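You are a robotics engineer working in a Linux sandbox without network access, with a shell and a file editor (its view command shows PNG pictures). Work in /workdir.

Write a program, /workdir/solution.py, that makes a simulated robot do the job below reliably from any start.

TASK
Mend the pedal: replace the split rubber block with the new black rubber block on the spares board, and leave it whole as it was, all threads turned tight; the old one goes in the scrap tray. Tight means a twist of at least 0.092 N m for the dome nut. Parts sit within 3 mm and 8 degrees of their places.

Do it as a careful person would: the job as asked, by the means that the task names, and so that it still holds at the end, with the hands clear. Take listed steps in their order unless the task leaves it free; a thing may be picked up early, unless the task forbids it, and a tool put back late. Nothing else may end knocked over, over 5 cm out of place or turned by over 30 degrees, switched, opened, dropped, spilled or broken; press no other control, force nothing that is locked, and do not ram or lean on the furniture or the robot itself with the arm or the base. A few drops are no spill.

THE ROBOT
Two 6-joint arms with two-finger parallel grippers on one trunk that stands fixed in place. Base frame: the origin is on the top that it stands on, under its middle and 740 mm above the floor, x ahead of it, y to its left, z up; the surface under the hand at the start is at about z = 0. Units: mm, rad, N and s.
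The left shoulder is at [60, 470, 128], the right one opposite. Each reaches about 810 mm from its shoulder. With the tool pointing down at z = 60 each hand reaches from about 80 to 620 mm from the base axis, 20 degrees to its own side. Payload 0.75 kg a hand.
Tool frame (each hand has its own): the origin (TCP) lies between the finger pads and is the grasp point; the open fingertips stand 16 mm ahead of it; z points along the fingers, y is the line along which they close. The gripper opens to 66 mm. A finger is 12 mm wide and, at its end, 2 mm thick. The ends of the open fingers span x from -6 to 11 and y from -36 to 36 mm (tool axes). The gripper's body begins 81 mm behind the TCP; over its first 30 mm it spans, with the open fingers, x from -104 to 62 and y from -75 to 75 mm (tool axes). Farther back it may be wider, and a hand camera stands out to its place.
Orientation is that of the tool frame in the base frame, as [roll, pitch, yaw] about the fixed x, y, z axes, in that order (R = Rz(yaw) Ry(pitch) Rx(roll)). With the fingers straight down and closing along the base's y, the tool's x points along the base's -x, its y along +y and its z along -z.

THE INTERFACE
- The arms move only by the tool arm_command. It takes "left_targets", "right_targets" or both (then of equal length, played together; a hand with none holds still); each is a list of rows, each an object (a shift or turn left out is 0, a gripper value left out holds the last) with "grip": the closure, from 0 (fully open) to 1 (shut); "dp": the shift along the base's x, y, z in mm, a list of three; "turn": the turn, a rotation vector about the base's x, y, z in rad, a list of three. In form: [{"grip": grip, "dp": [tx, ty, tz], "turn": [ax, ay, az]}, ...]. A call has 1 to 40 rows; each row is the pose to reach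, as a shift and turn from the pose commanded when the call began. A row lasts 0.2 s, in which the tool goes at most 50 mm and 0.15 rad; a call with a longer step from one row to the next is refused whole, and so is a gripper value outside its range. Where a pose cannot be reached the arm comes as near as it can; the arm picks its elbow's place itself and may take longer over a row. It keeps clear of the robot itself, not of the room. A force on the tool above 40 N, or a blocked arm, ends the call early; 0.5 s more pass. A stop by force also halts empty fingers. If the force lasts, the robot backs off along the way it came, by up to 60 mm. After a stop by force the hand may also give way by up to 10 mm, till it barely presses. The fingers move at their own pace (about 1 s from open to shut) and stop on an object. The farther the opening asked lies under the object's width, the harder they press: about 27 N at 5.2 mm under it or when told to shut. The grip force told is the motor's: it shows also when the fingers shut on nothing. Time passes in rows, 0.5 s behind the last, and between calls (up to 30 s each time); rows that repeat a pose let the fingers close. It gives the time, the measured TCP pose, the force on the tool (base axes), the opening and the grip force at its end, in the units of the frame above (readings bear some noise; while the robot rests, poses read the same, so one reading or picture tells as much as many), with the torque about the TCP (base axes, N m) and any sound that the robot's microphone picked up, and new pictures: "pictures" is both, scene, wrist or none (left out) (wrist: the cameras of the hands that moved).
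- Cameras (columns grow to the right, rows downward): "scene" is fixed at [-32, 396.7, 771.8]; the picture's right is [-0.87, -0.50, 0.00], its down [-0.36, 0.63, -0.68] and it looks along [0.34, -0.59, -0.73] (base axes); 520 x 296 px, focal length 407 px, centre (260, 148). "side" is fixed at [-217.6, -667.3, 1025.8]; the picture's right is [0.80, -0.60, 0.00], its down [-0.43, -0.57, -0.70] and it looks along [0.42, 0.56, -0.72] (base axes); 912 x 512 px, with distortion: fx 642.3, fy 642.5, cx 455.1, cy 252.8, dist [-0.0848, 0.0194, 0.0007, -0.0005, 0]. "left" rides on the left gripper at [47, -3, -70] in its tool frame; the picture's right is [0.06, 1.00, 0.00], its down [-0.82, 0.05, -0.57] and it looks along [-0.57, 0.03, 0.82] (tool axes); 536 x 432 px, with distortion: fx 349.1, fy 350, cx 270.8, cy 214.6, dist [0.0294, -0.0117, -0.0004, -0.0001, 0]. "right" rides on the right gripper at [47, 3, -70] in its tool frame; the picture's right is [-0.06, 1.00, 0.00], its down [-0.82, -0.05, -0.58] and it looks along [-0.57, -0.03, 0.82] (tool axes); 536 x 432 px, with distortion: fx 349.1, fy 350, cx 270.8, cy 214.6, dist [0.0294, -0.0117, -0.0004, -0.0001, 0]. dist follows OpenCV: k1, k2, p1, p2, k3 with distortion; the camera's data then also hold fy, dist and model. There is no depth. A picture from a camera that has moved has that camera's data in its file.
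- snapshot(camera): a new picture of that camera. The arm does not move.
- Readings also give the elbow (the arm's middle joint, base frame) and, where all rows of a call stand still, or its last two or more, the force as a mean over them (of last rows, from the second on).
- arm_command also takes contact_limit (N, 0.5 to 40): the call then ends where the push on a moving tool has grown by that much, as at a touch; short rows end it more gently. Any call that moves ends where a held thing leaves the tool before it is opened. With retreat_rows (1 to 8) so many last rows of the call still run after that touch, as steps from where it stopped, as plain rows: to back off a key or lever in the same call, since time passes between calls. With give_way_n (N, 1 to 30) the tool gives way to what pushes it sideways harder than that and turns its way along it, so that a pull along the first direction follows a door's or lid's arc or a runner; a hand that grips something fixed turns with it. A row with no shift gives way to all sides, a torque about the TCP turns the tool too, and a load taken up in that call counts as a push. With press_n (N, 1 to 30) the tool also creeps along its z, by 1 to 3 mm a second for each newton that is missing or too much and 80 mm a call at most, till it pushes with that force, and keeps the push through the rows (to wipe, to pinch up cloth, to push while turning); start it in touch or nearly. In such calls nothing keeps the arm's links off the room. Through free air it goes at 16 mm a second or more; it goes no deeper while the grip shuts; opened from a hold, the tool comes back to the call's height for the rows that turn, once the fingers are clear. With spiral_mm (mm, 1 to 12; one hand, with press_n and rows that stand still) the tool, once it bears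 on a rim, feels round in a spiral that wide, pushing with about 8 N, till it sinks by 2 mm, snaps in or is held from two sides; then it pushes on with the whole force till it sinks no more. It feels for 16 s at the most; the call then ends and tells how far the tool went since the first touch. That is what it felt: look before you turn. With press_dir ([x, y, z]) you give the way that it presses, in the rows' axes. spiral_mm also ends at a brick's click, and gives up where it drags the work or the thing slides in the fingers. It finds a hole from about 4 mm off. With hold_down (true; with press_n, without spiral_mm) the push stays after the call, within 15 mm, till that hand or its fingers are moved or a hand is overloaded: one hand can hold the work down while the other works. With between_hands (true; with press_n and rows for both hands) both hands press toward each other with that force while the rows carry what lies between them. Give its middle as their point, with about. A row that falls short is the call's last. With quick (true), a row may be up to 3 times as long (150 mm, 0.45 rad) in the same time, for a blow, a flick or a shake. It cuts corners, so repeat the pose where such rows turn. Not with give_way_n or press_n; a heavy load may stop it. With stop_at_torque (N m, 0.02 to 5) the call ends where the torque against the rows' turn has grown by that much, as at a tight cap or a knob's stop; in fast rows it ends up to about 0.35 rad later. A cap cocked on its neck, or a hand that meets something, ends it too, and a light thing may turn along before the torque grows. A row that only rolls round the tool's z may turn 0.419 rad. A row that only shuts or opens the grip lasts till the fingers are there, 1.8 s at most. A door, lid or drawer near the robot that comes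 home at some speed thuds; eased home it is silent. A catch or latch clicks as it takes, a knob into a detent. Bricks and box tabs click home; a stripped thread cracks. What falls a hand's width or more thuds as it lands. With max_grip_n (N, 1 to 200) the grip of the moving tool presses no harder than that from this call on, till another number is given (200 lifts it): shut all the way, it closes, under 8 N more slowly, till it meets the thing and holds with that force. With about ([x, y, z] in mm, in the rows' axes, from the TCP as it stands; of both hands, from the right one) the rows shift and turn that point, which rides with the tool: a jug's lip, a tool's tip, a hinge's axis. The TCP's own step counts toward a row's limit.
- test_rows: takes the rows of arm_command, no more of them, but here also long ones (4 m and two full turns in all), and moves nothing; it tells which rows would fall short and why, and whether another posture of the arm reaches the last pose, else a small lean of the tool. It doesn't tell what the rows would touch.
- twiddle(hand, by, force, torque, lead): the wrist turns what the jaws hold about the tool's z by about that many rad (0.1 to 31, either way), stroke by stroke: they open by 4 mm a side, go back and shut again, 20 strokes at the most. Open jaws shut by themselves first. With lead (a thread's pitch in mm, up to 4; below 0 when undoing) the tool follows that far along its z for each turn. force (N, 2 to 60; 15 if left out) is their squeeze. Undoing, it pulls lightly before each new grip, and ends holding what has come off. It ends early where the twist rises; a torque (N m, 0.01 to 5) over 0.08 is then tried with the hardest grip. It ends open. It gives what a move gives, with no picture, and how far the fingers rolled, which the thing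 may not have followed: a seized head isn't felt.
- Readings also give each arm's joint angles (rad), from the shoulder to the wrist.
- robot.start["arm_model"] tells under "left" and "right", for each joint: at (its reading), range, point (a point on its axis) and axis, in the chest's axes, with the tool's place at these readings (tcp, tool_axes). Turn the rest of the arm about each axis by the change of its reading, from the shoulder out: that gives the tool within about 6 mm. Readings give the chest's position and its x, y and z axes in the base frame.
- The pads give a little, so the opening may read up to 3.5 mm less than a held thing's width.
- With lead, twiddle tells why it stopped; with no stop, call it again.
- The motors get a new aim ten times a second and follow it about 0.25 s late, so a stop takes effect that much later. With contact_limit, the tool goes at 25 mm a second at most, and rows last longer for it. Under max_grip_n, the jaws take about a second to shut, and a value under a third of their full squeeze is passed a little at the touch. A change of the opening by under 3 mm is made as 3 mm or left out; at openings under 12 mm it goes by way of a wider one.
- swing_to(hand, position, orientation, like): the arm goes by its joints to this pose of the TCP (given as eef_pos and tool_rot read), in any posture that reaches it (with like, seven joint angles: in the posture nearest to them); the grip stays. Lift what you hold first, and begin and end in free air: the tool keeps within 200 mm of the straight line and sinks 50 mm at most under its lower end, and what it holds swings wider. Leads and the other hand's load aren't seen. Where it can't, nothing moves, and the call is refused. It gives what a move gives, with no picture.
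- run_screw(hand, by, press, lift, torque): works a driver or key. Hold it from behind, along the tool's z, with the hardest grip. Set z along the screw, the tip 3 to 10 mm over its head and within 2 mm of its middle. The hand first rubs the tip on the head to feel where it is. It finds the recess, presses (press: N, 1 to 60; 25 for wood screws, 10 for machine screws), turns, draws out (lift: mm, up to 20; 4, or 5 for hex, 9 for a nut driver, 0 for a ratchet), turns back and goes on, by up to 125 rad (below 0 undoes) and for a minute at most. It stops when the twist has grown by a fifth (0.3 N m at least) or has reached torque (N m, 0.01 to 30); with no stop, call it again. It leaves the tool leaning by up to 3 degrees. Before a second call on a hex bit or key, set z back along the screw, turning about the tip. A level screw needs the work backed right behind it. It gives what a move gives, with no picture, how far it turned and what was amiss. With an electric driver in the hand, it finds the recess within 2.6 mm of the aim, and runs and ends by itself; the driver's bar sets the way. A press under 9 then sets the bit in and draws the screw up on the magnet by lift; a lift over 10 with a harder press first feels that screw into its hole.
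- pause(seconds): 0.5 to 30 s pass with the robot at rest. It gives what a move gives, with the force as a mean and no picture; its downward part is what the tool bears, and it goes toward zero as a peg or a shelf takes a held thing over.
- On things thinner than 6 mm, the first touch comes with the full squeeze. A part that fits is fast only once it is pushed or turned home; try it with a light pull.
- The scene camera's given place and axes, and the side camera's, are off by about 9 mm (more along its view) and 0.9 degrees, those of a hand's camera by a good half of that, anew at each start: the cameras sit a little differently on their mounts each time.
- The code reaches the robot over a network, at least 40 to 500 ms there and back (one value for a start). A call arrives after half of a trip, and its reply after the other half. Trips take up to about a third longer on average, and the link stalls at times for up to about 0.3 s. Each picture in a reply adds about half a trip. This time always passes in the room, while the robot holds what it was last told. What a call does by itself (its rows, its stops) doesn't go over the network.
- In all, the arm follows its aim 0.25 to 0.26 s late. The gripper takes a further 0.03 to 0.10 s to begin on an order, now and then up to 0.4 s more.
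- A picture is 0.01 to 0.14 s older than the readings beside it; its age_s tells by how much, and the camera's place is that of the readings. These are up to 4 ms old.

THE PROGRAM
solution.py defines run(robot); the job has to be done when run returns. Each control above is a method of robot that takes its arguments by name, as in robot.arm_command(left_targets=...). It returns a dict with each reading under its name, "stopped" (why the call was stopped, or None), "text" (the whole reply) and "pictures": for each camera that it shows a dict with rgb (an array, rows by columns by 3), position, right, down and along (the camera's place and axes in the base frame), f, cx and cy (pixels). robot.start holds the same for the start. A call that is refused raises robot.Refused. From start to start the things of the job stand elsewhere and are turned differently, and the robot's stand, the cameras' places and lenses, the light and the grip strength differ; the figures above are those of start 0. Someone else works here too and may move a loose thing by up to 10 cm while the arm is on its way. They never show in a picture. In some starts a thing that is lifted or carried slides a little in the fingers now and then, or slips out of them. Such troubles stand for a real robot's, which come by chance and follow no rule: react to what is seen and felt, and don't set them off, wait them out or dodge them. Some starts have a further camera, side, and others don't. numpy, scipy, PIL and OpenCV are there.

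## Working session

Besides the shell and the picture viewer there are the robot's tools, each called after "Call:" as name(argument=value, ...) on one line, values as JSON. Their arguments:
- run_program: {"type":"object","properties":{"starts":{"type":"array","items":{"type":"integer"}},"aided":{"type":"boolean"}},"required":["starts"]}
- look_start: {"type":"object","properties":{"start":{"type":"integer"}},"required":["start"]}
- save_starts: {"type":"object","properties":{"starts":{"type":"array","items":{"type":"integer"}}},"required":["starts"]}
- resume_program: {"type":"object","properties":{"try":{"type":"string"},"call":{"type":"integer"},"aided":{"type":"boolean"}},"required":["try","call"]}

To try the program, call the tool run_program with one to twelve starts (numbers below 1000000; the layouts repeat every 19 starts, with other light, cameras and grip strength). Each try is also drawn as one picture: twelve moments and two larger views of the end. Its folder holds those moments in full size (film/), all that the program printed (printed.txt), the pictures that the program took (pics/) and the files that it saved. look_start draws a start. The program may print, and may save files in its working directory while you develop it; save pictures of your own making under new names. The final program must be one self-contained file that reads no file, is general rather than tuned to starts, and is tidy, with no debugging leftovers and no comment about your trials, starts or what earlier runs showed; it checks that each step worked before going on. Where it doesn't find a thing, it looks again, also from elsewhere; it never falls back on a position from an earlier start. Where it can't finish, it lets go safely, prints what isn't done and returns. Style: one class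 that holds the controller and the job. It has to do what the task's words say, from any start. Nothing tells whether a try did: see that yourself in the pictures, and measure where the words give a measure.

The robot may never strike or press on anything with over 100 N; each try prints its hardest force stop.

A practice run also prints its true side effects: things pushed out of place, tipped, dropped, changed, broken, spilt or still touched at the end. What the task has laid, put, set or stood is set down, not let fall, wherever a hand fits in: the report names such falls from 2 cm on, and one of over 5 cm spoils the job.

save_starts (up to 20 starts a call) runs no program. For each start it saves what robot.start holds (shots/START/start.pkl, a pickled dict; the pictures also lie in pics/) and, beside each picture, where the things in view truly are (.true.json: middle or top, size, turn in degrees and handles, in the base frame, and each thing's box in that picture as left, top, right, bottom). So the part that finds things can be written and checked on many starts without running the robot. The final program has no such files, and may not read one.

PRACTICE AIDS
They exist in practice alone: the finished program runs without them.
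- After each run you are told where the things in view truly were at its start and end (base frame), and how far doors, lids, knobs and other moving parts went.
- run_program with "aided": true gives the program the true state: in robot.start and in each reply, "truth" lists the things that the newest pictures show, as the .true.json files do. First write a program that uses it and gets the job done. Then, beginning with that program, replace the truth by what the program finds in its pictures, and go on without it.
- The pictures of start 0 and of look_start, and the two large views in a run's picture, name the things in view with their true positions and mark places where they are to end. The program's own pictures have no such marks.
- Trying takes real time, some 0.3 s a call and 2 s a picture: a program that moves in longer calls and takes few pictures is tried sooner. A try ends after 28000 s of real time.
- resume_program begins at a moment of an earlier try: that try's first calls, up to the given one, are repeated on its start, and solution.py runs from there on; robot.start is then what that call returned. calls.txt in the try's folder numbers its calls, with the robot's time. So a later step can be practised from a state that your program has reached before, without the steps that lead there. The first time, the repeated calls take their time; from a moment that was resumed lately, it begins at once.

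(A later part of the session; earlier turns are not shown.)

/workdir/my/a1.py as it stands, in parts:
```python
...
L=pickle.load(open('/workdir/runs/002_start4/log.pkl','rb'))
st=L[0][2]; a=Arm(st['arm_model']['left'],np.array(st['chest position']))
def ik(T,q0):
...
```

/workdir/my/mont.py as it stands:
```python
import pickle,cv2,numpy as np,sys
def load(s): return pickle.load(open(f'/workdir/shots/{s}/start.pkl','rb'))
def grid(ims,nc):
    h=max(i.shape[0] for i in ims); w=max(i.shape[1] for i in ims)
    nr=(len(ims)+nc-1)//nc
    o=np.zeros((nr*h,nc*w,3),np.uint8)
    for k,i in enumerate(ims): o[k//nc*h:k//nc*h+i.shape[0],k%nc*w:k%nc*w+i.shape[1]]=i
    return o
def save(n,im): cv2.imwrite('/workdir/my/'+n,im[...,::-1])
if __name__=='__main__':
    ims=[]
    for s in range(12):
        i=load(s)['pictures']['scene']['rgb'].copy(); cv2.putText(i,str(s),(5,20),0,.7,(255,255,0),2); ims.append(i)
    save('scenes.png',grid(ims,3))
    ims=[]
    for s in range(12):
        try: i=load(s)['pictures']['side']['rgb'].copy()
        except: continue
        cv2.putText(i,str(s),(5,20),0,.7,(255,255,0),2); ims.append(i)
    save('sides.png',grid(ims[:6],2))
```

View /workdir/my/z1.png

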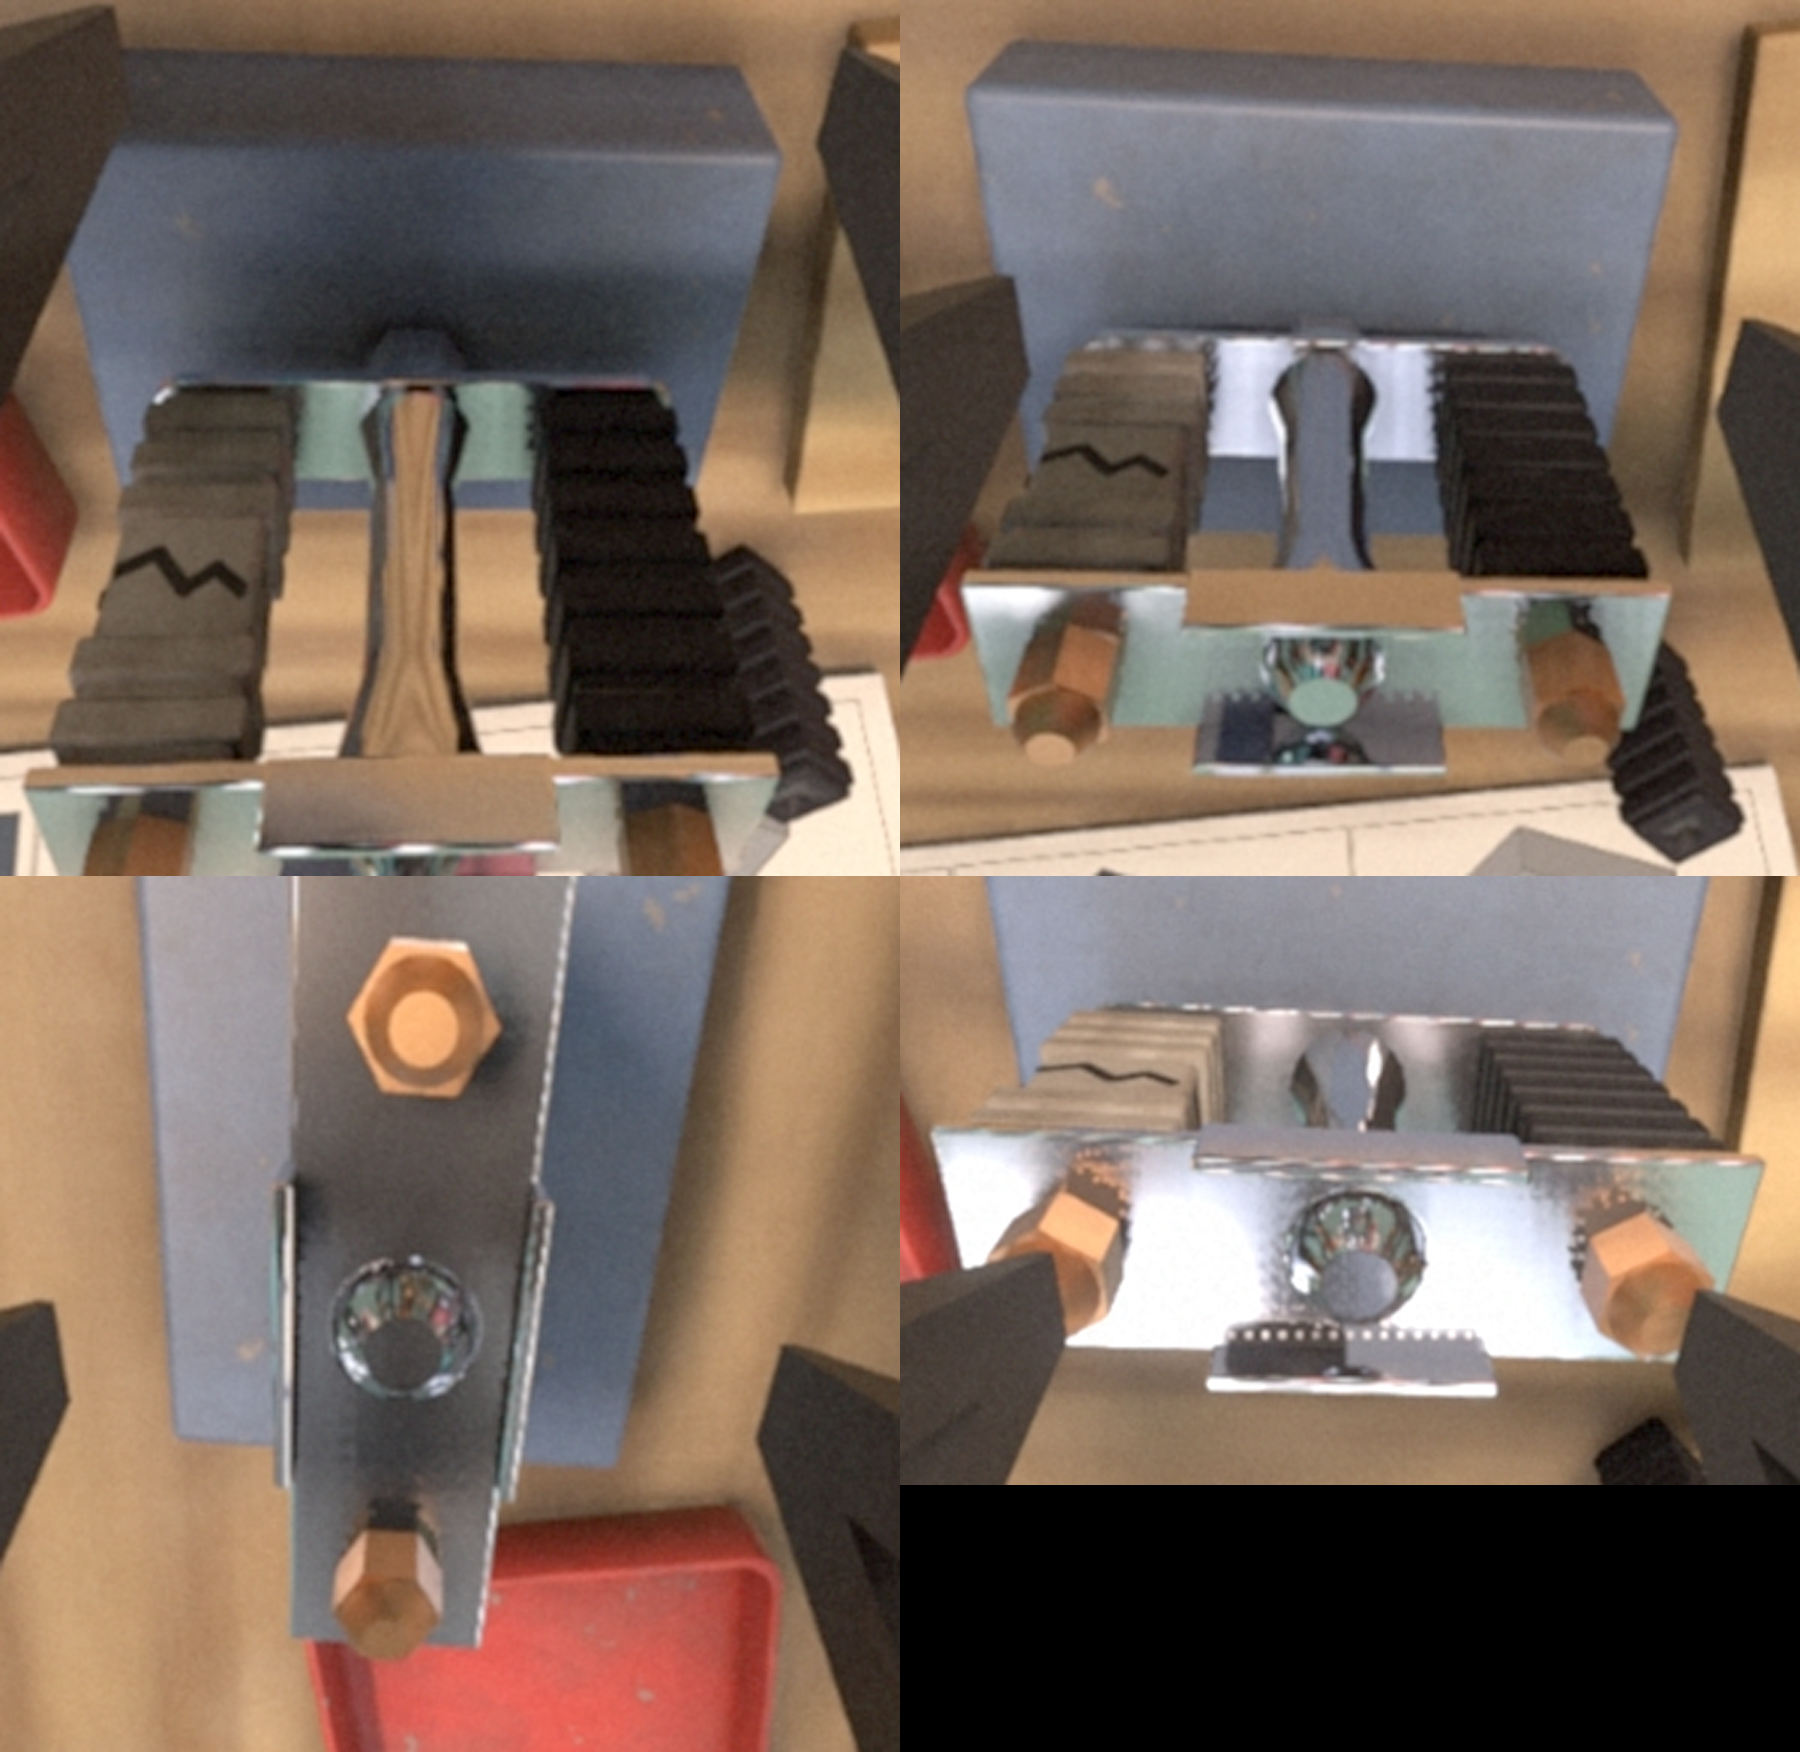

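```bash
cd /workdir/my; cat > vis.py <<'E'
import cv2, numpy as np
from types import SimpleNamespace as NS
from scipy.spatial import ConvexHull
from scipy.spatial.transform import Rotation as Rot
from scipy.ndimage import gaussian_filter1d
def turn(v): return Rot.from_rotvec(v).as_matrix()
def frame(p=(0,0,0),R=np.eye(3)):
    T=np.eye(4);T[:3,:3]=R;T[:3,3]=p;return T
def flat(x,y,z=0,yaw=0): return frame((x,y,z),turn((0,0,yaw)))
def carry(T,P): return np.asarray(P,float)@T[:3,:3].T+T[:3,3]
inv=np.linalg.inv
def twist(x): return frame(x[:3],turn(x[3:]))
def untwist(T): return np.r_[T[:3,3],Rot.from_matrix(T[:3,:3]).as_rotvec()]
def solid(points,tone='any',creases=True):
    pts=np.asarray(points,float); hull=ConvexHull(pts); eq=hull.equations
    idx,faces=[],[]
    for i,(tri,nb) in enumerate(zip(hull.simplices,hull.neighbors)):
        for k,j in enumerate(nb):
            if j>i and eq[i,:3]@eq[j,:3]<.9999:
                idx.append(np.delete(tri,k)); faces.append((eq[i],eq[j]))
    faces=np.array(faces)
    sharp=((faces[:,0,:3]*faces[:,1,:3]).sum(1)<.9)&creases
    return NS(pts=pts,idx=np.array(idx),faces=faces,sharp=sharp,planes=np.unique(eq.round(5),axis=0),tone=tone)
def placed(T,solids):
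    Ti=inv(T)
    return [NS(pts=carry(T,s.pts),idx=s.idx,faces=s.faces@Ti,sharp=s.sharp,planes=s.planes@Ti,tone=s.tone) for s in solids]
def box(lx,ly,z0,z1,x=0,y=0): return [(x+a*lx/2,y+b*ly/2,z) for a in(-1,1) for b in(-1,1) for z in(z0,z1)]
def lathe(rings,n=24,x=0): 
    a=(np.arange(n)+.5)*2*np.pi/n
    return [(x+r*np.cos(t),r*np.sin(t),z) for r,z in rings for t in a]
def view(pic):
    rgb=pic['rgb']; f=pic['f']; K=np.array([[f,0,pic['cx']],[0,pic.get('fy',f),pic['cy']],[0,0,1]])
    if 'dist' in pic:
        K2=K.copy();K2[1,1]=f
        mx,my=cv2.initUndistortRectifyMap(K,np.asarray(pic['dist'],float),None,K2,rgb.shape[1::-1],cv2.CV_32FC1)
        rgb=cv2.remap(rgb,mx,my,cv2.INTER_CUBIC,borderMode=cv2.BORDER_REPLICATE)
    R=Rot.from_matrix(np.array([pic['right'],pic['down'],pic['along']]).T).as_matrix()
    img=rgb.astype(np.float32)
    return NS(rgb=rgb,img=img,f=f,c=np.array([pic['cx'],pic['cy']])-.5,T=frame(pic['position'],R),h=rgb.shape[0],w=rgb.shape[1])
def pixels(v,P): return P[...,:2]/np.maximum(P[...,2:],1e-3)*v.f+v.c
def hidden(P,solids,margin=0.):
    out=np.zeros(len(P),bool); slack=.3/np.linalg.norm(P,axis=1)
    for s in solids:
        den=P@s.planes[:,:3].T; den[np.abs(den)<1e-9]=1e-9
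        t=(margin-.03-s.planes[:,3])/den
        enter=np.where(den<0,t,0).max(1); leave=np.where(den>0,t,1).min(1)
        out|=(enter<np.minimum(leave,1)-(slack*0 if margin else 0))
    return out
def outline(v,solids,others=(),step=4.):
    """visible edge samples; solids in the camera's frame"""
    rows=[]
    for k,s in enumerate(solids):
        front=s.faces[:,:,3]>0
        rim=front[:,0]!=front[:,1]
        use=np.flatnonzero(rim|(front.all(1)&s.sharp))
        A,B=s.pts[s.idx[use,0]],s.pts[s.idx[use,1]]
        ok=(A[:,2]>8)&(B[:,2]>8); use,A,B=use[ok],A[ok],B[ok]
        d=pixels(v,B)-pixels(v,A); ln=np.linalg.norm(d,axis=1)+1e-9
        n=np.clip(np.round(ln/step),1,200).astype(int)
        e=np.repeat(np.arange(len(n)),n); t=(np.arange(n.sum())-np.repeat(np.cumsum(n)-n,n)+.5)/n[e]
        P=A[e]+t[:,None]*(B-A)[e]; N=(d[:,::-1]*[1,-1]/ln[:,None])[e]
        N*=np.sign((N*(pixels(v,P)-pixels(v,s.pts.mean(0)))).sum(1))[:,None]
        rows.append(np.c_[P,N,(ln/n/step)[e],rim[use][e],np.full(len(e),k),use[e],t])
    a=np.vstack(rows); uv=pixels(v,a[:,:3])
    a=a[(uv>3).all(1)&(uv<[v.w-4,v.h-4]).all(1)]
    a=a[~hidden(a[:,:3],solids)&~hidden(a[:,:3],others,.8)]
    return NS(P=a[:,:3],N=a[:,3:5],w=a[:,5],rim=a[:,6]>0,part=a[:,7].astype(int),edge=a[:,8].astype(int),t=a[:,9],uv=pixels(v,a[:,:3]))
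def responses(v,o,solids,reach):
    h=max(.5,reach/20); s=np.arange(-reach,reach+h/2,h)
    tang=o.N[:,::-1]*[1,-1]; prof=0
    for a in(-1.5,0,1.5):
        xy=((o.uv+a*tang)[:,None]+s[None,:,None]*o.N[:,None]).astype(np.float32)
        prof=prof+cv2.remap(v.img,xy[...,0],xy[...,1],cv2.INTER_LINEAR,borderMode=cv2.BORDER_REPLICATE)/3
    sg=max(.7/h,.8)
    g=gaussian_filter1d(prof,sg,axis=1,order=1,mode='nearest')*sg*2.5
    g/=(gaussian_filter1d(prof,3*sg,axis=1,mode='nearest').mean(2,keepdims=True)+30)
    r=np.linalg.norm(g,axis=2)/1.7
    tone=np.array([x.tone for x in solids])[o.part]
    m=o.rim&(tone=='blue'); r[m]=np.maximum(g[m,:,0]-g[m,:,2],0)
    m=o.rim&(tone=='dark'); r[m]=np.maximum(g[m].mean(2),0)
    peak=(r[:,1:-1]>=r[:,:-2])&(r[:,1:-1]>r[:,2:])
    sub=.5*(r[:,:-2]-r[:,2:])/np.minimum(r[:,:-2]-2*r[:,1:-1]+r[:,2:],-1e-9)
    r=r[:,1:-1]
    return s[1:-1]+np.clip(sub,-1,1)*h,peak*r**2/(r**2+.12**2)
def track(v,solids,T,prior,others=(),reaches=(12,6,3),T0=None):
    """T: model in camera frame. prior: sigmas (6) in the model's own frame"""
    T0=T if T0 is None else T0; info0=np.diag(1/np.asarray(prior,float)**2)
    for reach in reaches:
        parts=placed(T,solids); o=outline(v,parts,others)
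        if len(o.P)<6: return NS(T=T,fit=0,n=0,cov=inv(info0),o=o)
        s,r=responses(v,o,parts,reach+2); M=carry(inv(T),o.P)
        for sigma in np.geomspace(reach*.6,max(reach*.2,.6),6):
            P=carry(T,M); now=((pixels(v,P)-o.uv)*o.N).sum(1)
            d=s-now[:,None]; k=r*np.exp(-.5*(d/sigma)**2); tot=k.sum(1)
            res=(k*d).sum(1)/(tot+1e-9); w=o.w*tot/(tot+.3)
            G=np.c_[o.N,-(o.N*P[:,:2]).sum(1)/P[:,2]]*(v.f/P[:,2:])@T[:3,:3]
            J=np.c_[G,np.cross(M,G)]
            H=J.T@(J*w[:,None])/(2*sigma)**2+info0
            T=T@twist(np.linalg.solve(H,J.T@(w*res)/(2*sigma)**2-info0@untwist(inv(T0)@T)))
    hit=(r*np.exp(-.5*d**2)).max(1)
    return NS(T=T,fit=hit@o.w/o.w.sum(),n=o.w.sum(),cov=inv(H),o=o,res=res,w=w,hit=hit,now=now)
def draw(v,solids,T,others=(),sc=2,col=(0,255,0),im=None):
    if im is None: im=cv2.resize((255*(v.rgb/255.)**.8).astype(np.uint8),None,fx=sc,fy=sc,interpolation=cv2.INTER_CUBIC)
    o=outline(v,placed(T,solids),others,step=5/sc)
    for u in (o.uv+.5)*sc-.5: im[int(round(u[1])),int(round(u[0]))]=col
    return im
E
cat > geo.py <<'E'
from vis import *
D=dict(hx=130,hy=100,hz=40,px=94,py=26,p0=121,p1=123.6,lx=36,ly=29,lz=132,lt=1.5,n0=123.6,n1=134.5,n2=139.4,nr=5.4,nt=3.0,naf=12,sr=4,sz=134,sb=7,rx=34,bw=24)
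def model(D,nuts=(0,0)):
    d=NS(**D)
    S=[solid(box(d.hx,d.hy,0,d.hz),'blue'),solid(box(d.px,d.py,d.p0,d.p1))]
    for s in(-1,1):
        S.append(solid(box(d.lx,d.lt,d.p0,d.lz,y=s*(d.ly-d.lt)/2)))
        S.append(solid(lathe([(d.naf/3**.5,d.n0),(d.naf/3**.5,d.n1)],6,s*d.rx)))
        S.append(solid(lathe([(d.nr,d.n1),(d.nt,d.n2)],24,s*d.rx)))
        S.append(solid(box(d.bw,d.bw,55,121,s*d.rx),'dark' if s<0 else 'any',False))
    S.append(solid(lathe([(d.sb,d.p1),(d.sr,d.sz)],24)))
    return S
def fingers(w,pad=0):
    return [solid([(x,s*(w/2+y),z) for x,y,z in [(-7,0,16),(7,0,16),(-7,3,16),(7,3,16),(-14,0,-60),(18,0,-60),(-14,50,-60),(18,50,-60)]]) for s in(-1,1)]
E
cat > a2.py <<'E'
from geo import *
from mont import *
L=pickle.load(open('/workdir/runs/002_start4/log.pkl','rb'))
O=[o for n,k,o in L[2:] if o.get('pictures')]
def tool(o,h='left'): return frame(o[h+'_eef_pos'],Rot.from_euler('xyz',o[h+'_tool_rot']).as_matrix())
W=flat(242.6,34,0,np.radians(-90.7)); S=model(D); ims=[]
np.set_printoptions(linewidth=200,suppress=True,precision=2)
for i in range(6,27):
    o=O[i]; v=view(o['pictures']['left']); oth=placed(inv(v.T)@tool(o),fingers(o['left_width']))
    f=track(v,S,inv(v.T)@W,[8,8,8,.05,.05,.05],oth,(24,16,10,6,3,3))
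    E=untwist(inv(v.T)@W@inv(f.T))
    print(i,round(f.fit,2),int(f.n),E[:3],np.degrees(E[3:]))
    if i in(7,8,13,15,16,17,21,22,25): ims.append(draw(v,oth,np.eye(4),col=(255,0,0),im=draw(v,S,f.T,oth,sc=2))[:700,200:900])
save('z1.png',grid(ims,3))
E
python3 a2.py
```

```text
6 0.52 475 [-2.11 -5.25 -1.57] [-2.41  1.87  0.02]
7 0.53 639 [3.21 1.89 2.17] [0.1  0.09 0.02]
8 0.44 665 [ 3.55 -0.05  1.36] [-0.77 -0.26  0.07]
9 0.49 648 [-0.24 -0.02  0.71] [-1.04  1.57  0.76]
10 0.45 620 [0.07 0.56 0.77] [-0.66  1.57  0.83]
11 0.48 648 [-0.1   0.72  1.01] [-0.69  1.58  0.73]
12 0.49 670 [ 2.42 -0.15  1.06] [-0.79  0.28  0.25]
13 0.48 700 [ 2.46 -0.33  0.87] [-0.69  0.19  0.36]
14 0.49 703 [0.71 0.97 0.19] [0.97 1.86 0.75]
15 0.49 604 [ 2.79 -0.7  -4.05] [ 0.85  0.59 -0.18]
16 0.51 598 [ 0.96  3.51 -1.81] [ 2.63  1.07 -0.74]
17 0.49 500 [-0.37 -2.13 -8.1 ] [ 0.83  2.08 -0.51]
18 0.49 579 [-2.   -0.9   1.68] [-1.03  1.97  0.72]
19 0.45 310 [ 0.57 -1.7  -0.11] [-2.11  0.31  0.36]
20 0.49 539 [-2.17 -1.53  0.74] [-1.4   1.96  0.54]
21 0.45 710 [ 0.72 -0.1   1.4 ] [-1.06  1.    0.29]
22 0.47 580 [1.72 0.2  1.05] [-0.9   0.66  0.52]
23 0.52 541 [ 3.4  -0.58  0.43] [-1.34  0.21 -0.11]
24 0.54 407 [ 1.08 -4.86 -3.88] [-3.09  0.11 -1.51]
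25 0.49 691 [ 0.81 -0.29  1.93] [-1.26 -0.43 -0.56]
26 0.51 479 [-1.48 -5.43 -1.58] [-2.51  1.73 -0.03]
```

View /workdir/my/z1.png

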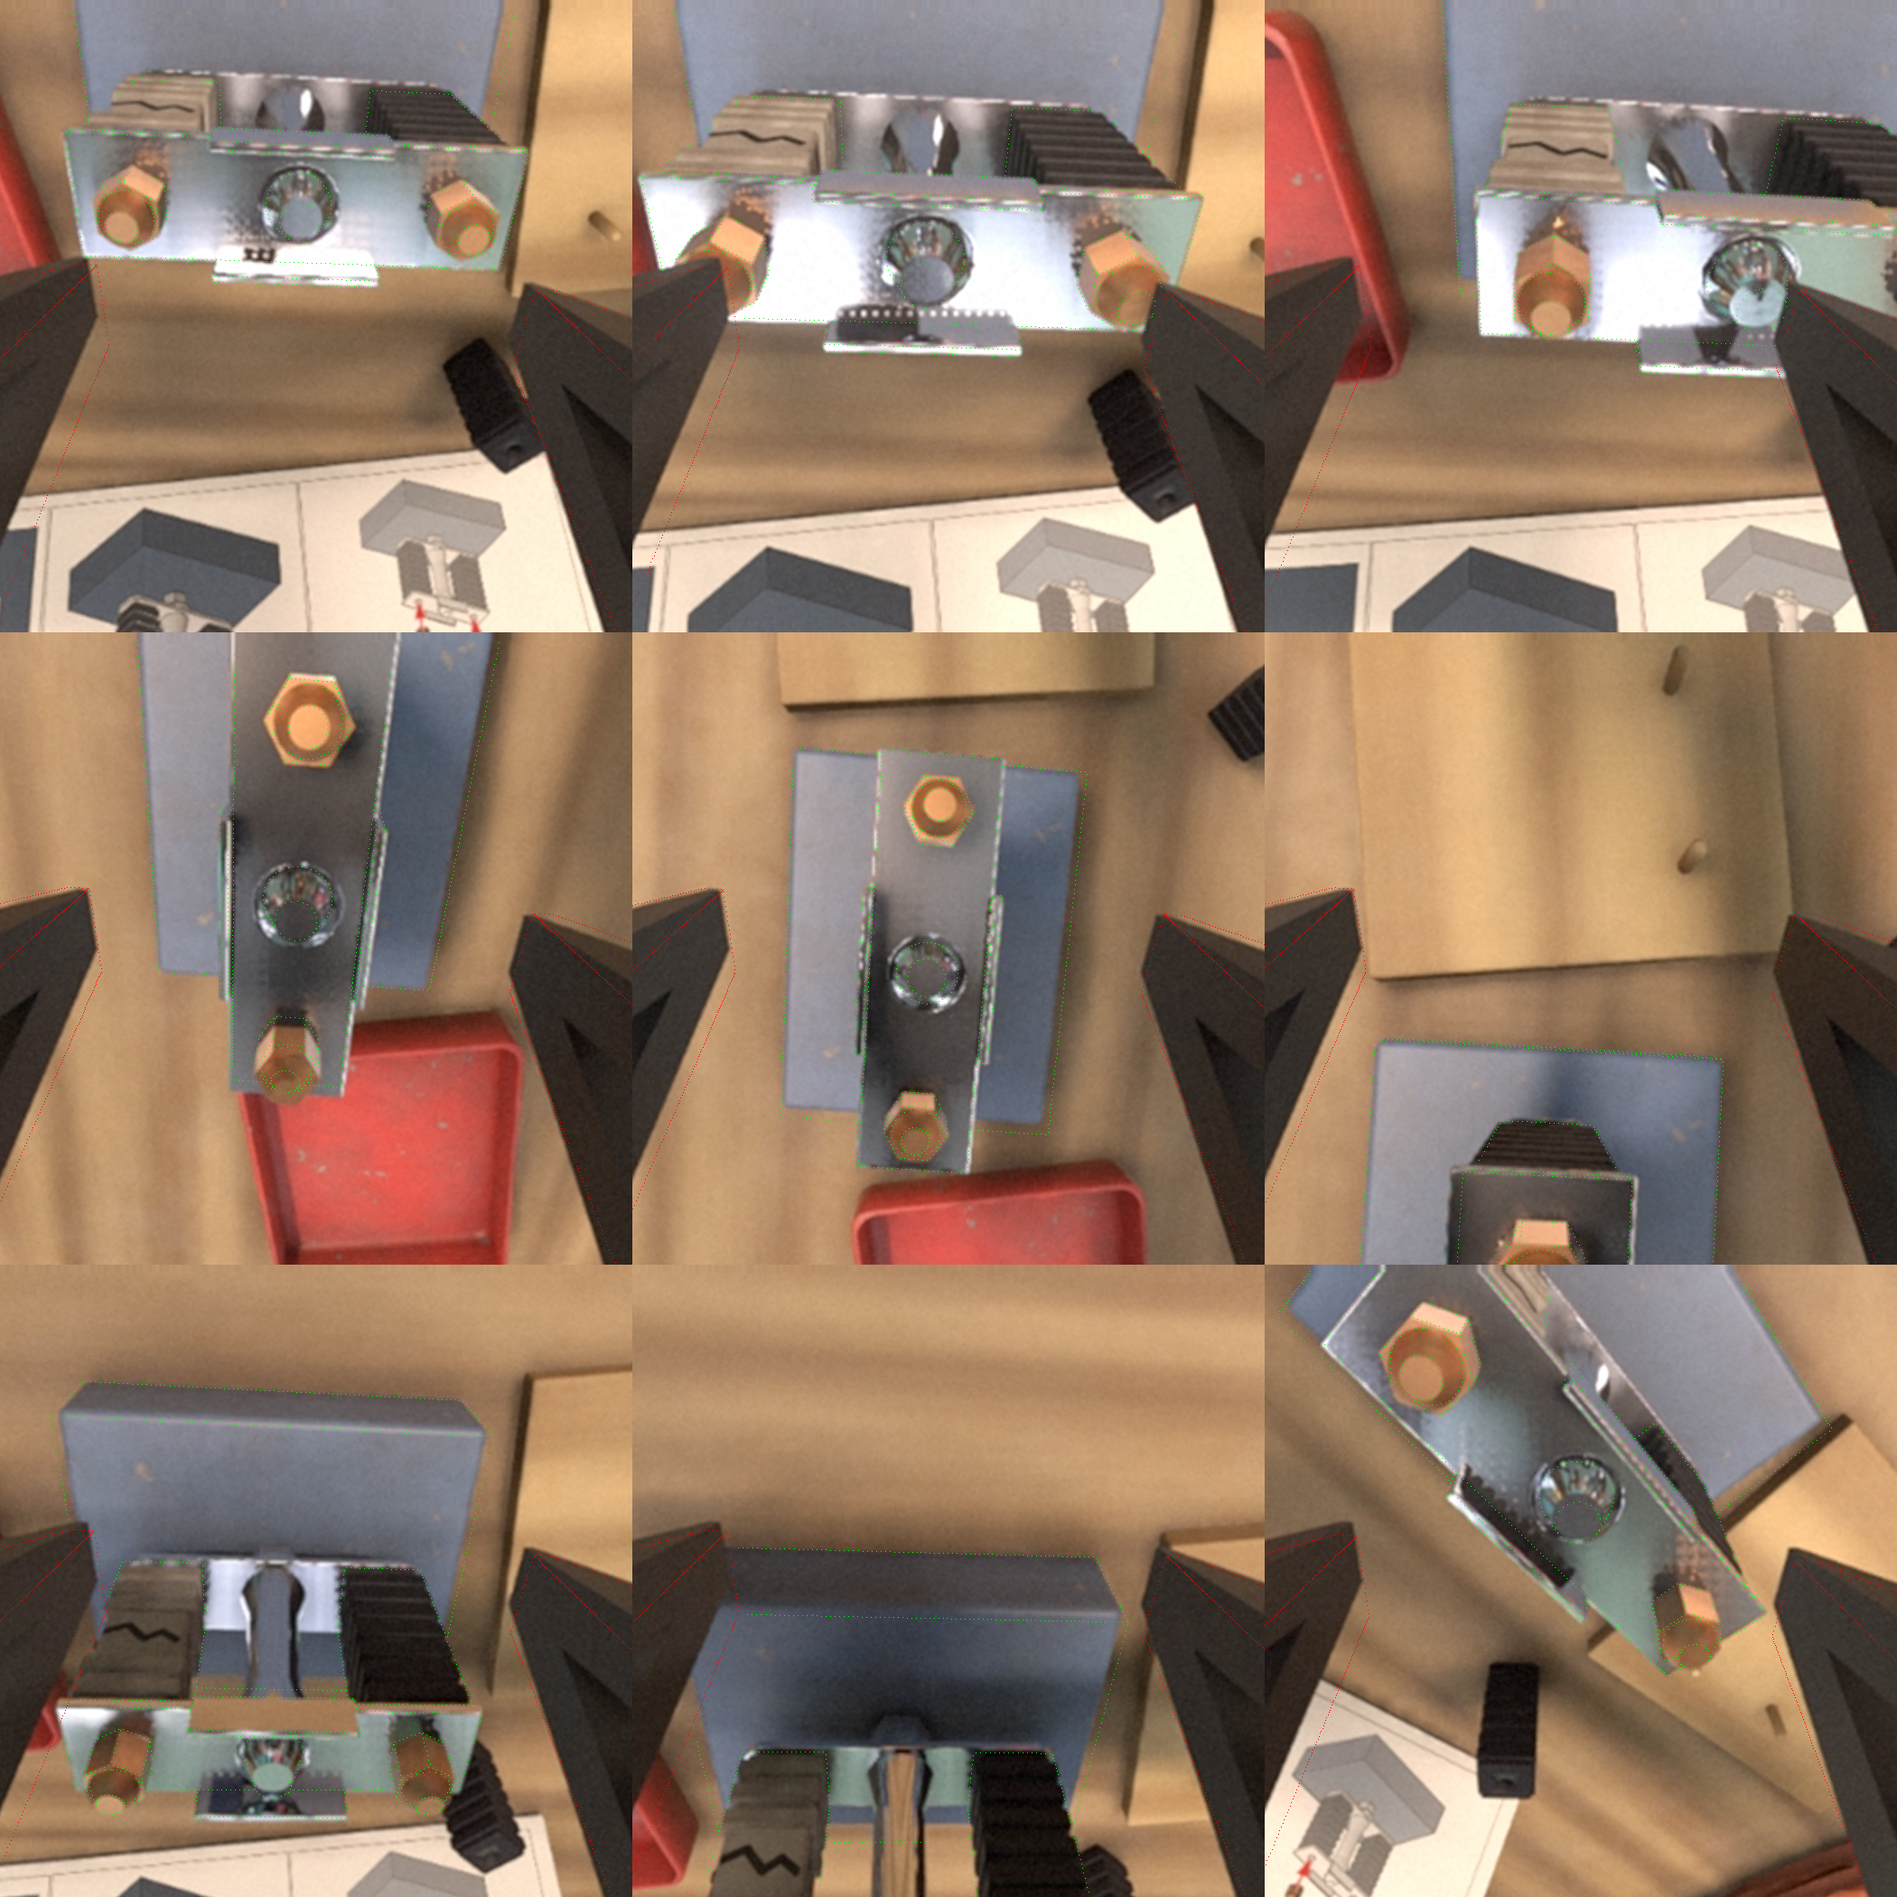

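```bash
cd /workdir/my; cat > bundle.py <<'E'
from geo import *
def bundle(views,Ts,oths,model,D,free,rounds=5,reaches=(8,5,3),verts=None):
    D=dict(D)
    for rd in range(rounds):
        S=model(D); F=[track(v,S,T,[8,8,8,.05,.05,.05],oth,reaches if rd<rounds-2 else(3,3)) for v,T,oth in zip(views,Ts,oths)]
        Ts=[f.T for f in F]
        dS=[model({**D,k:D[k]+.01}) for k in free]
        H=np.eye(len(free))*.1; g=np.zeros(len(free))
        for v,f in zip(views,F):
            if f.n==0: continue
            o=f.o; T=f.T
            idx=np.array([S[p].idx[e] for p,e in zip(o.part,o.edge)])
            def pts(SS):
                off=np.cumsum([0]+[len(s.pts) for s in SS]); A=np.vstack([s.pts for s in SS]); i=idx+off[o.part][:,None]
                return A[i[:,0]]*(1-o.t[:,None])+A[i[:,1]]*o.t[:,None]
            M=pts(S); P=carry(T,M)
            G=np.c_[o.N,-(o.N*P[:,:2]).sum(1)/P[:,2]]*(v.f/P[:,2:])@T[:3,:3]
            J=np.c_[G,np.cross(M,G)]; K=np.array([((pts(d)-M)*G).sum(1)/.01 for d in dS]).T
            w=f.w; A=J.T@(J*w[:,None])+np.eye(6)*1e-3; B=J.T@(K*w[:,None]); 
            H+=K.T@(K*w[:,None])-B.T@np.linalg.solve(A,B); g+=K.T@(w*f.res)-B.T@np.linalg.solve(A,J.T@(w*f.res))
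        dx=np.linalg.solve(H,g)
        for k,d in zip(free,dx): D[k]+=d*1.5
        if rd%3==0 or rd==rounds-1: print(round(np.mean([f.fit for f in F]),3),{k:round(float(D[k]),2) for k in free})
    return D,F
def tool(o,h='left'): return frame(o[h+'_eef_pos'],Rot.from_euler('xyz',o[h+'_tool_rot']).as_matrix())
E
cat > a2.py <<'E'
from bundle import *
from mont import *
L=pickle.load(open('/workdir/runs/002_start4/log.pkl','rb'))
O=[o for n,k,o in L[2:] if o.get('pictures')][6:]
W=flat(242.6,34,0,np.radians(-90.7)); ims=[]
np.set_printoptions(linewidth=200,suppress=True,precision=2)
V=[view(o['pictures']['left']) for o in O]; oth=[placed(inv(v.T)@tool(o),fingers(o['left_width'])) for v,o in zip(V,O)]
D['hz']=35
S=model(D)
Ts=[track(v,S,inv(v.T)@W,[8,8,8,.05,.05,.05],ot,(24,16,10,6)).T for v,ot in zip(V,oth)]
D2,F=bundle(V,Ts,oth,model,D,[k for k in D if k not in('px','p0','n0')],rounds=16)
for i,(v,f) in enumerate(zip(V,F)):
    E=untwist(inv(v.T)@W@inv(f.T))
    print(i,round(f.fit,2),int(f.n),E[:3],np.degrees(E[3:]))
E
python3 a2.py
```

```text
0.528 {'hx': 128.8, 'hy': 99.17, 'hz': 34.65, 'py': 25.92, 'p1': 123.79, 'lx': 35.83, 'ly': 28.97, 'lz': 131.89, 'lt': 1.47, 'n1': 134.53, 'n2': 139.55, 'nr': 5.54, 'nt': 3.04, 'naf': 12.03, 'sr': 3.96, 'sz': 133.87, 'sb': 7.13, 'rx': 34.07, 'bw': 23.69}
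0.575 {'hx': 129.38, 'hy': 99.43, 'hz': 34.53, 'py': 26.17, 'p1': 124.53, 'lx': 35.88, 'ly': 29.17, 'lz': 131.84, 'lt': 1.42, 'n1': 134.79, 'n2': 139.74, 'nr': 5.64, 'nt': 3.07, 'naf': 12.12, 'sr': 3.88, 'sz': 133.93, 'sb': 7.57, 'rx': 34.21, 'bw': 23.67}
0.587 {'hx': 129.61, 'hy': 99.38, 'hz': 34.36, 'py': 26.52, 'p1': 124.78, 'lx': 35.94, 'ly': 29.24, 'lz': 131.93, 'lt': 1.4, 'n1': 134.8, 'n2': 139.77, 'nr': 5.64, 'nt': 3.08, 'naf': 12.14, 'sr': 3.82, 'sz': 133.63, 'sb': 7.73, 'rx': 34.28, 'bw': 23.65}
0.6 {'hx': 129.61, 'hy': 99.38, 'hz': 34.35, 'py': 26.61, 'p1': 124.74, 'lx': 35.94, 'ly': 29.24, 'lz': 131.93, 'lt': 1.38, 'n1': 134.78, 'n2': 139.74, 'nr': 5.64, 'nt': 3.08, 'naf': 12.14, 'sr': 4.03, 'sz': 132.65, 'sb': 7.73, 'rx': 34.28, 'bw': 23.64}
0.602 {'hx': 129.58, 'hy': 99.37, 'hz': 34.36, 'py': 26.63, 'p1': 124.7, 'lx': 35.94, 'ly': 29.23, 'lz': 131.91, 'lt': 1.39, 'n1': 134.77, 'n2': 139.73, 'nr': 5.64, 'nt': 3.08, 'naf': 12.13, 'sr': 4.41, 'sz': 131.83, 'sb': 7.71, 'rx': 34.28, 'bw': 23.64}
0.606 {'hx': 129.58, 'hy': 99.37, 'hz': 34.36, 'py': 26.64, 'p1': 124.69, 'lx': 35.93, 'ly': 29.23, 'lz': 131.91, 'lt': 1.39, 'n1': 134.77, 'n2': 139.73, 'nr': 5.64, 'nt': 3.08, 'naf': 12.13, 'sr': 4.59, 'sz': 131.53, 'sb': 7.72, 'rx': 34.27, 'bw': 23.64}
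0 0.61 430 [ 0.19 -1.08  0.23] [-1.17  1.24 -0.07]
1 0.62 577 [ 0.83 -1.6   0.07] [-1.57  1.03  0.21]
2 0.59 613 [ 1.11 -1.48  0.27] [-1.63  0.89  0.36]
3 0.58 604 [ 1.7  -1.16  0.36] [-1.66  0.72  0.41]
4 0.55 578 [ 2.11 -1.14  0.37] [-1.66  0.6   0.56]
5 0.58 614 [ 1.87 -0.95  0.48] [-1.57  0.76  0.4 ]
6 0.58 626 [ 0.54 -1.77  0.5 ] [-1.63  1.08  0.31]
7 0.58 650 [ 0.72 -2.1   0.41] [-1.71  1.    0.43]
8 0.6 625 [ 1.16 -0.9  -0.77] [-0.01  1.62  0.81]
9 0.64 538 [ 1.39 -0.84 -1.46] [1.54 1.08 0.34]
10 0.62 538 [-1.01  0.94 -2.01] [ 1.66  1.79 -0.54]
11 0.64 482 [ 0.45  0.68 -2.47] [ 1.51  1.86 -0.4 ]
12 0.61 535 [ 0.8  -1.06  0.22] [-1.25  1.09  0.2 ]
13 0.63 280 [ 0.43 -1.52 -1.02] [-2.31  0.43  0.3 ]
14 0.6 501 [ 0.67 -0.83 -0.18] [-1.28  1.11  0.14]
15 0.62 662 [ 1.48 -1.37  0.26] [-1.52  0.74  0.29]
16 0.59 542 [ 2.4  -2.72  0.64] [-1.83  0.46  0.58]
17 0.66 512 [ 1.2  -1.73  0.17] [-1.66  0.82 -0.05]
18 0.6 386 [ 0.76 -2.27  0.64] [-1.96 -0.16 -0.87]
19 0.59 622 [ 0.81 -2.    0.78] [-2.19 -0.38 -0.7 ]
20 0.61 432 [ 0.12 -1.15  0.3 ] [-1.24  1.28 -0.12]
```

```bash
cd /workdir/my; cat > arm.py <<'E'
from vis import *
J6=[0,1,3,4,5,6]
def arm_from(start,h):
    m=start['arm_model'][h]; C=frame(start['chest position'],np.array(start['chest axes']).T)
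    ax=np.array(m['axis'])[J6]@C[:3,:3].T
    return NS(at=np.array(m['at'])[J6],lim=np.array(m['range'])[J6],pt=carry(C,np.array(m['point'])[J6]),ax=ax/np.linalg.norm(ax,axis=1)[:,None],
              tool=C@frame(m['tcp'],Rot.from_matrix(np.array(m['tool_axes']).T).as_matrix()))
def forward(a,q):
    Rs=Rot.from_rotvec(a.ax*(q-a.at)[:,None]).as_matrix(); R=np.eye(3); p=np.zeros(3); ax=[];pt=[]
    for i in range(6):
        ax.append(R@a.ax[i]); pt.append(R@a.pt[i]+p)
        p=p+R@(a.pt[i]-Rs[i]@a.pt[i]); R=R@Rs[i]
    T=frame(p,R)@a.tool; ax=np.array(ax)
    return T,np.c_[np.cross(ax,T[:3,3]-np.array(pt)),ax].T
def gap(A,B): return np.r_[A[:3,3]-B[:3,3],Rot.from_matrix(A[:3,:3]@B[:3,:3].T).as_rotvec()]
WT=np.array([1,1,1,200,200,200.])
def solve(a,T,q):
    q=np.array(q,float)
    for i in range(60):
        F,J=forward(a,q); e=gap(T,F)*WT
        if np.linalg.norm(e)<.02: break
        J=J*WT[:,None]; d=np.linalg.solve(J.T@J+np.eye(6)*(4+np.linalg.norm(e)*5),J.T@e)
        q+=d*min(1,.4/np.abs(d).max()); q[2]=max(q[2],.25)
    return q,np.linalg.norm(e)
def tool(o,h): return frame(o[h+'_eef_pos'],Rot.from_euler('xyz',o[h+'_tool_rot']).as_matrix())
DOWN=np.diag([-1.,1,-1])
def down(yaw,lean=0): return turn([0,0,yaw])@DOWN@turn([0,lean,0])
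E
cat > ../solution.py <<'E'
import sys,pickle; sys.path.insert(0,'/workdir/my')
from arm import *
class X:
    def __init__(s,r):
        s.r=r; s.last=r.start; s.log=[('start',{},r.start,None)]
        s.arm={h:arm_from(r.start,h) for h in('left','right')}
        s.qc={h:s.q(h) for h in s.arm}
    def q(s,h): return solve(s.arm[h],tool(s.last,h),np.array(s.last[h+'_joint angles'])[J6])[0]
    def goq(s,h,qs,hold=1,grip=None,**k):
        a=s.arm[h]; T0=forward(a,s.qc[h])[0]; q0=s.qc[h]; rows=[]
        for q1 in qs:
            g=gap(forward(a,q1)[0],forward(a,q0)[0])
            n=int(max(np.linalg.norm(g[:3])/35,np.abs(q1-q0).max()/.1,np.linalg.norm(g[3:])/.11))+1
            rows+=[q0+(q1-q0)*i/n for i in range(1,n+1)]; q0=q1
        rows+=[q0]*hold
        while rows:
            part,rows=rows[:40],rows[40:]; T0=forward(a,s.qc[h])[0]
            R=[dict(dp=g[:3].tolist(),turn=g[3:].tolist(),**({} if grip is None else dict(grip=grip))) for g in(gap(forward(a,q)[0],T0) for q in part)]
            o=s.r.arm_command(**{h+'_targets':R},**(k if not rows else {})); s.last=o; s.qc[h]=part[-1]
            s.log.append(('cmd',h,o,s.qc[h].copy()))
            if o['stopped']: print('STOP',o['stopped']); raise SystemExit
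def run(robot):
    x=X(robot); rng=np.random.default_rng(int(robot.start['left_eef_pos'][0]*10))
    try:
        H=[t for t in robot.start['truth'] if t['name']=='pedal holder'][0]; c=np.array(H['centre'])*[1,1,0]
        home={h:solve(x.arm[h],frame([260,sg*400,300],down(0)),x.qc[h])[0] for h,sg in(('left',1),('right',-1))}
        for h in home: x.goq(h,[home[h]])
        for h,sg in(('left',1),('right',-1)):
            a=x.arm[h]; n=0; up=None
            for g in(.4,.8,0): x.goq(h,[home[h]],grip=g,pictures='wrist')
            for tr in range(3000):
                yaw=rng.uniform(-2.6,2.6); R=down(yaw,rng.uniform(-.3,.6))@turn([rng.normal()*.2,0,0])
                p=c+[0,0,70]-R@(np.array([47,0,-70])+rng.uniform(150,300)*np.array([-np.sin(t:=rng.uniform(.15,.6)),0,np.cos(t)]))
                T=frame(p,R); body=carry(T,box(170,150,-160,-81,-21)+box(17,72,-80,16))
                if body[:,2].min()<90 or (body[:,2].min()<160 and np.linalg.norm((carry(T,box(17,72,15,16))-c)[:,:2],axis=1).min()<75) or body[:8,2].min()<165: continue
                if ((body[:,0]>400)&(body[:,2]<290)).any() or (np.linalg.norm(body[:,:2],axis=1)<130).any() or body[:,0].min()<50: continue
                q0=home[h].copy(); q0[5]=sg*0+ (np.arctan2(-sg*(p[1]-sg*470),p[0]-60)+sg*yaw)
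                q,e=solve(a,T,q0)
                if e>.1 or (np.abs(q[5])>2.9) or abs(q[3])>1.2 or q[4]>2.1 or q[2]<.4: continue
                U=T.copy(); U[2,3]=max(240,p[2]); qu,e=solve(a,U,q)
                if e>.1: continue
                x.goq(h,([up] if up is not None else [])+[qu,q+rng.normal(size=6)*.0],hold=2,pictures='wrist'); up=qu; n+=1
                if n%3==0:
                    d=rng.normal(size=6)*.03
                    x.goq(h,[q+d],hold=2,pictures='wrist')
                if n==18: break
            print(h,n)
            x.goq(h,([up] if up is not None else [])+[home[h]])
    finally:
        pickle.dump(x.log,open('log.pkl','wb'))
E
```

```text
(no output)
```

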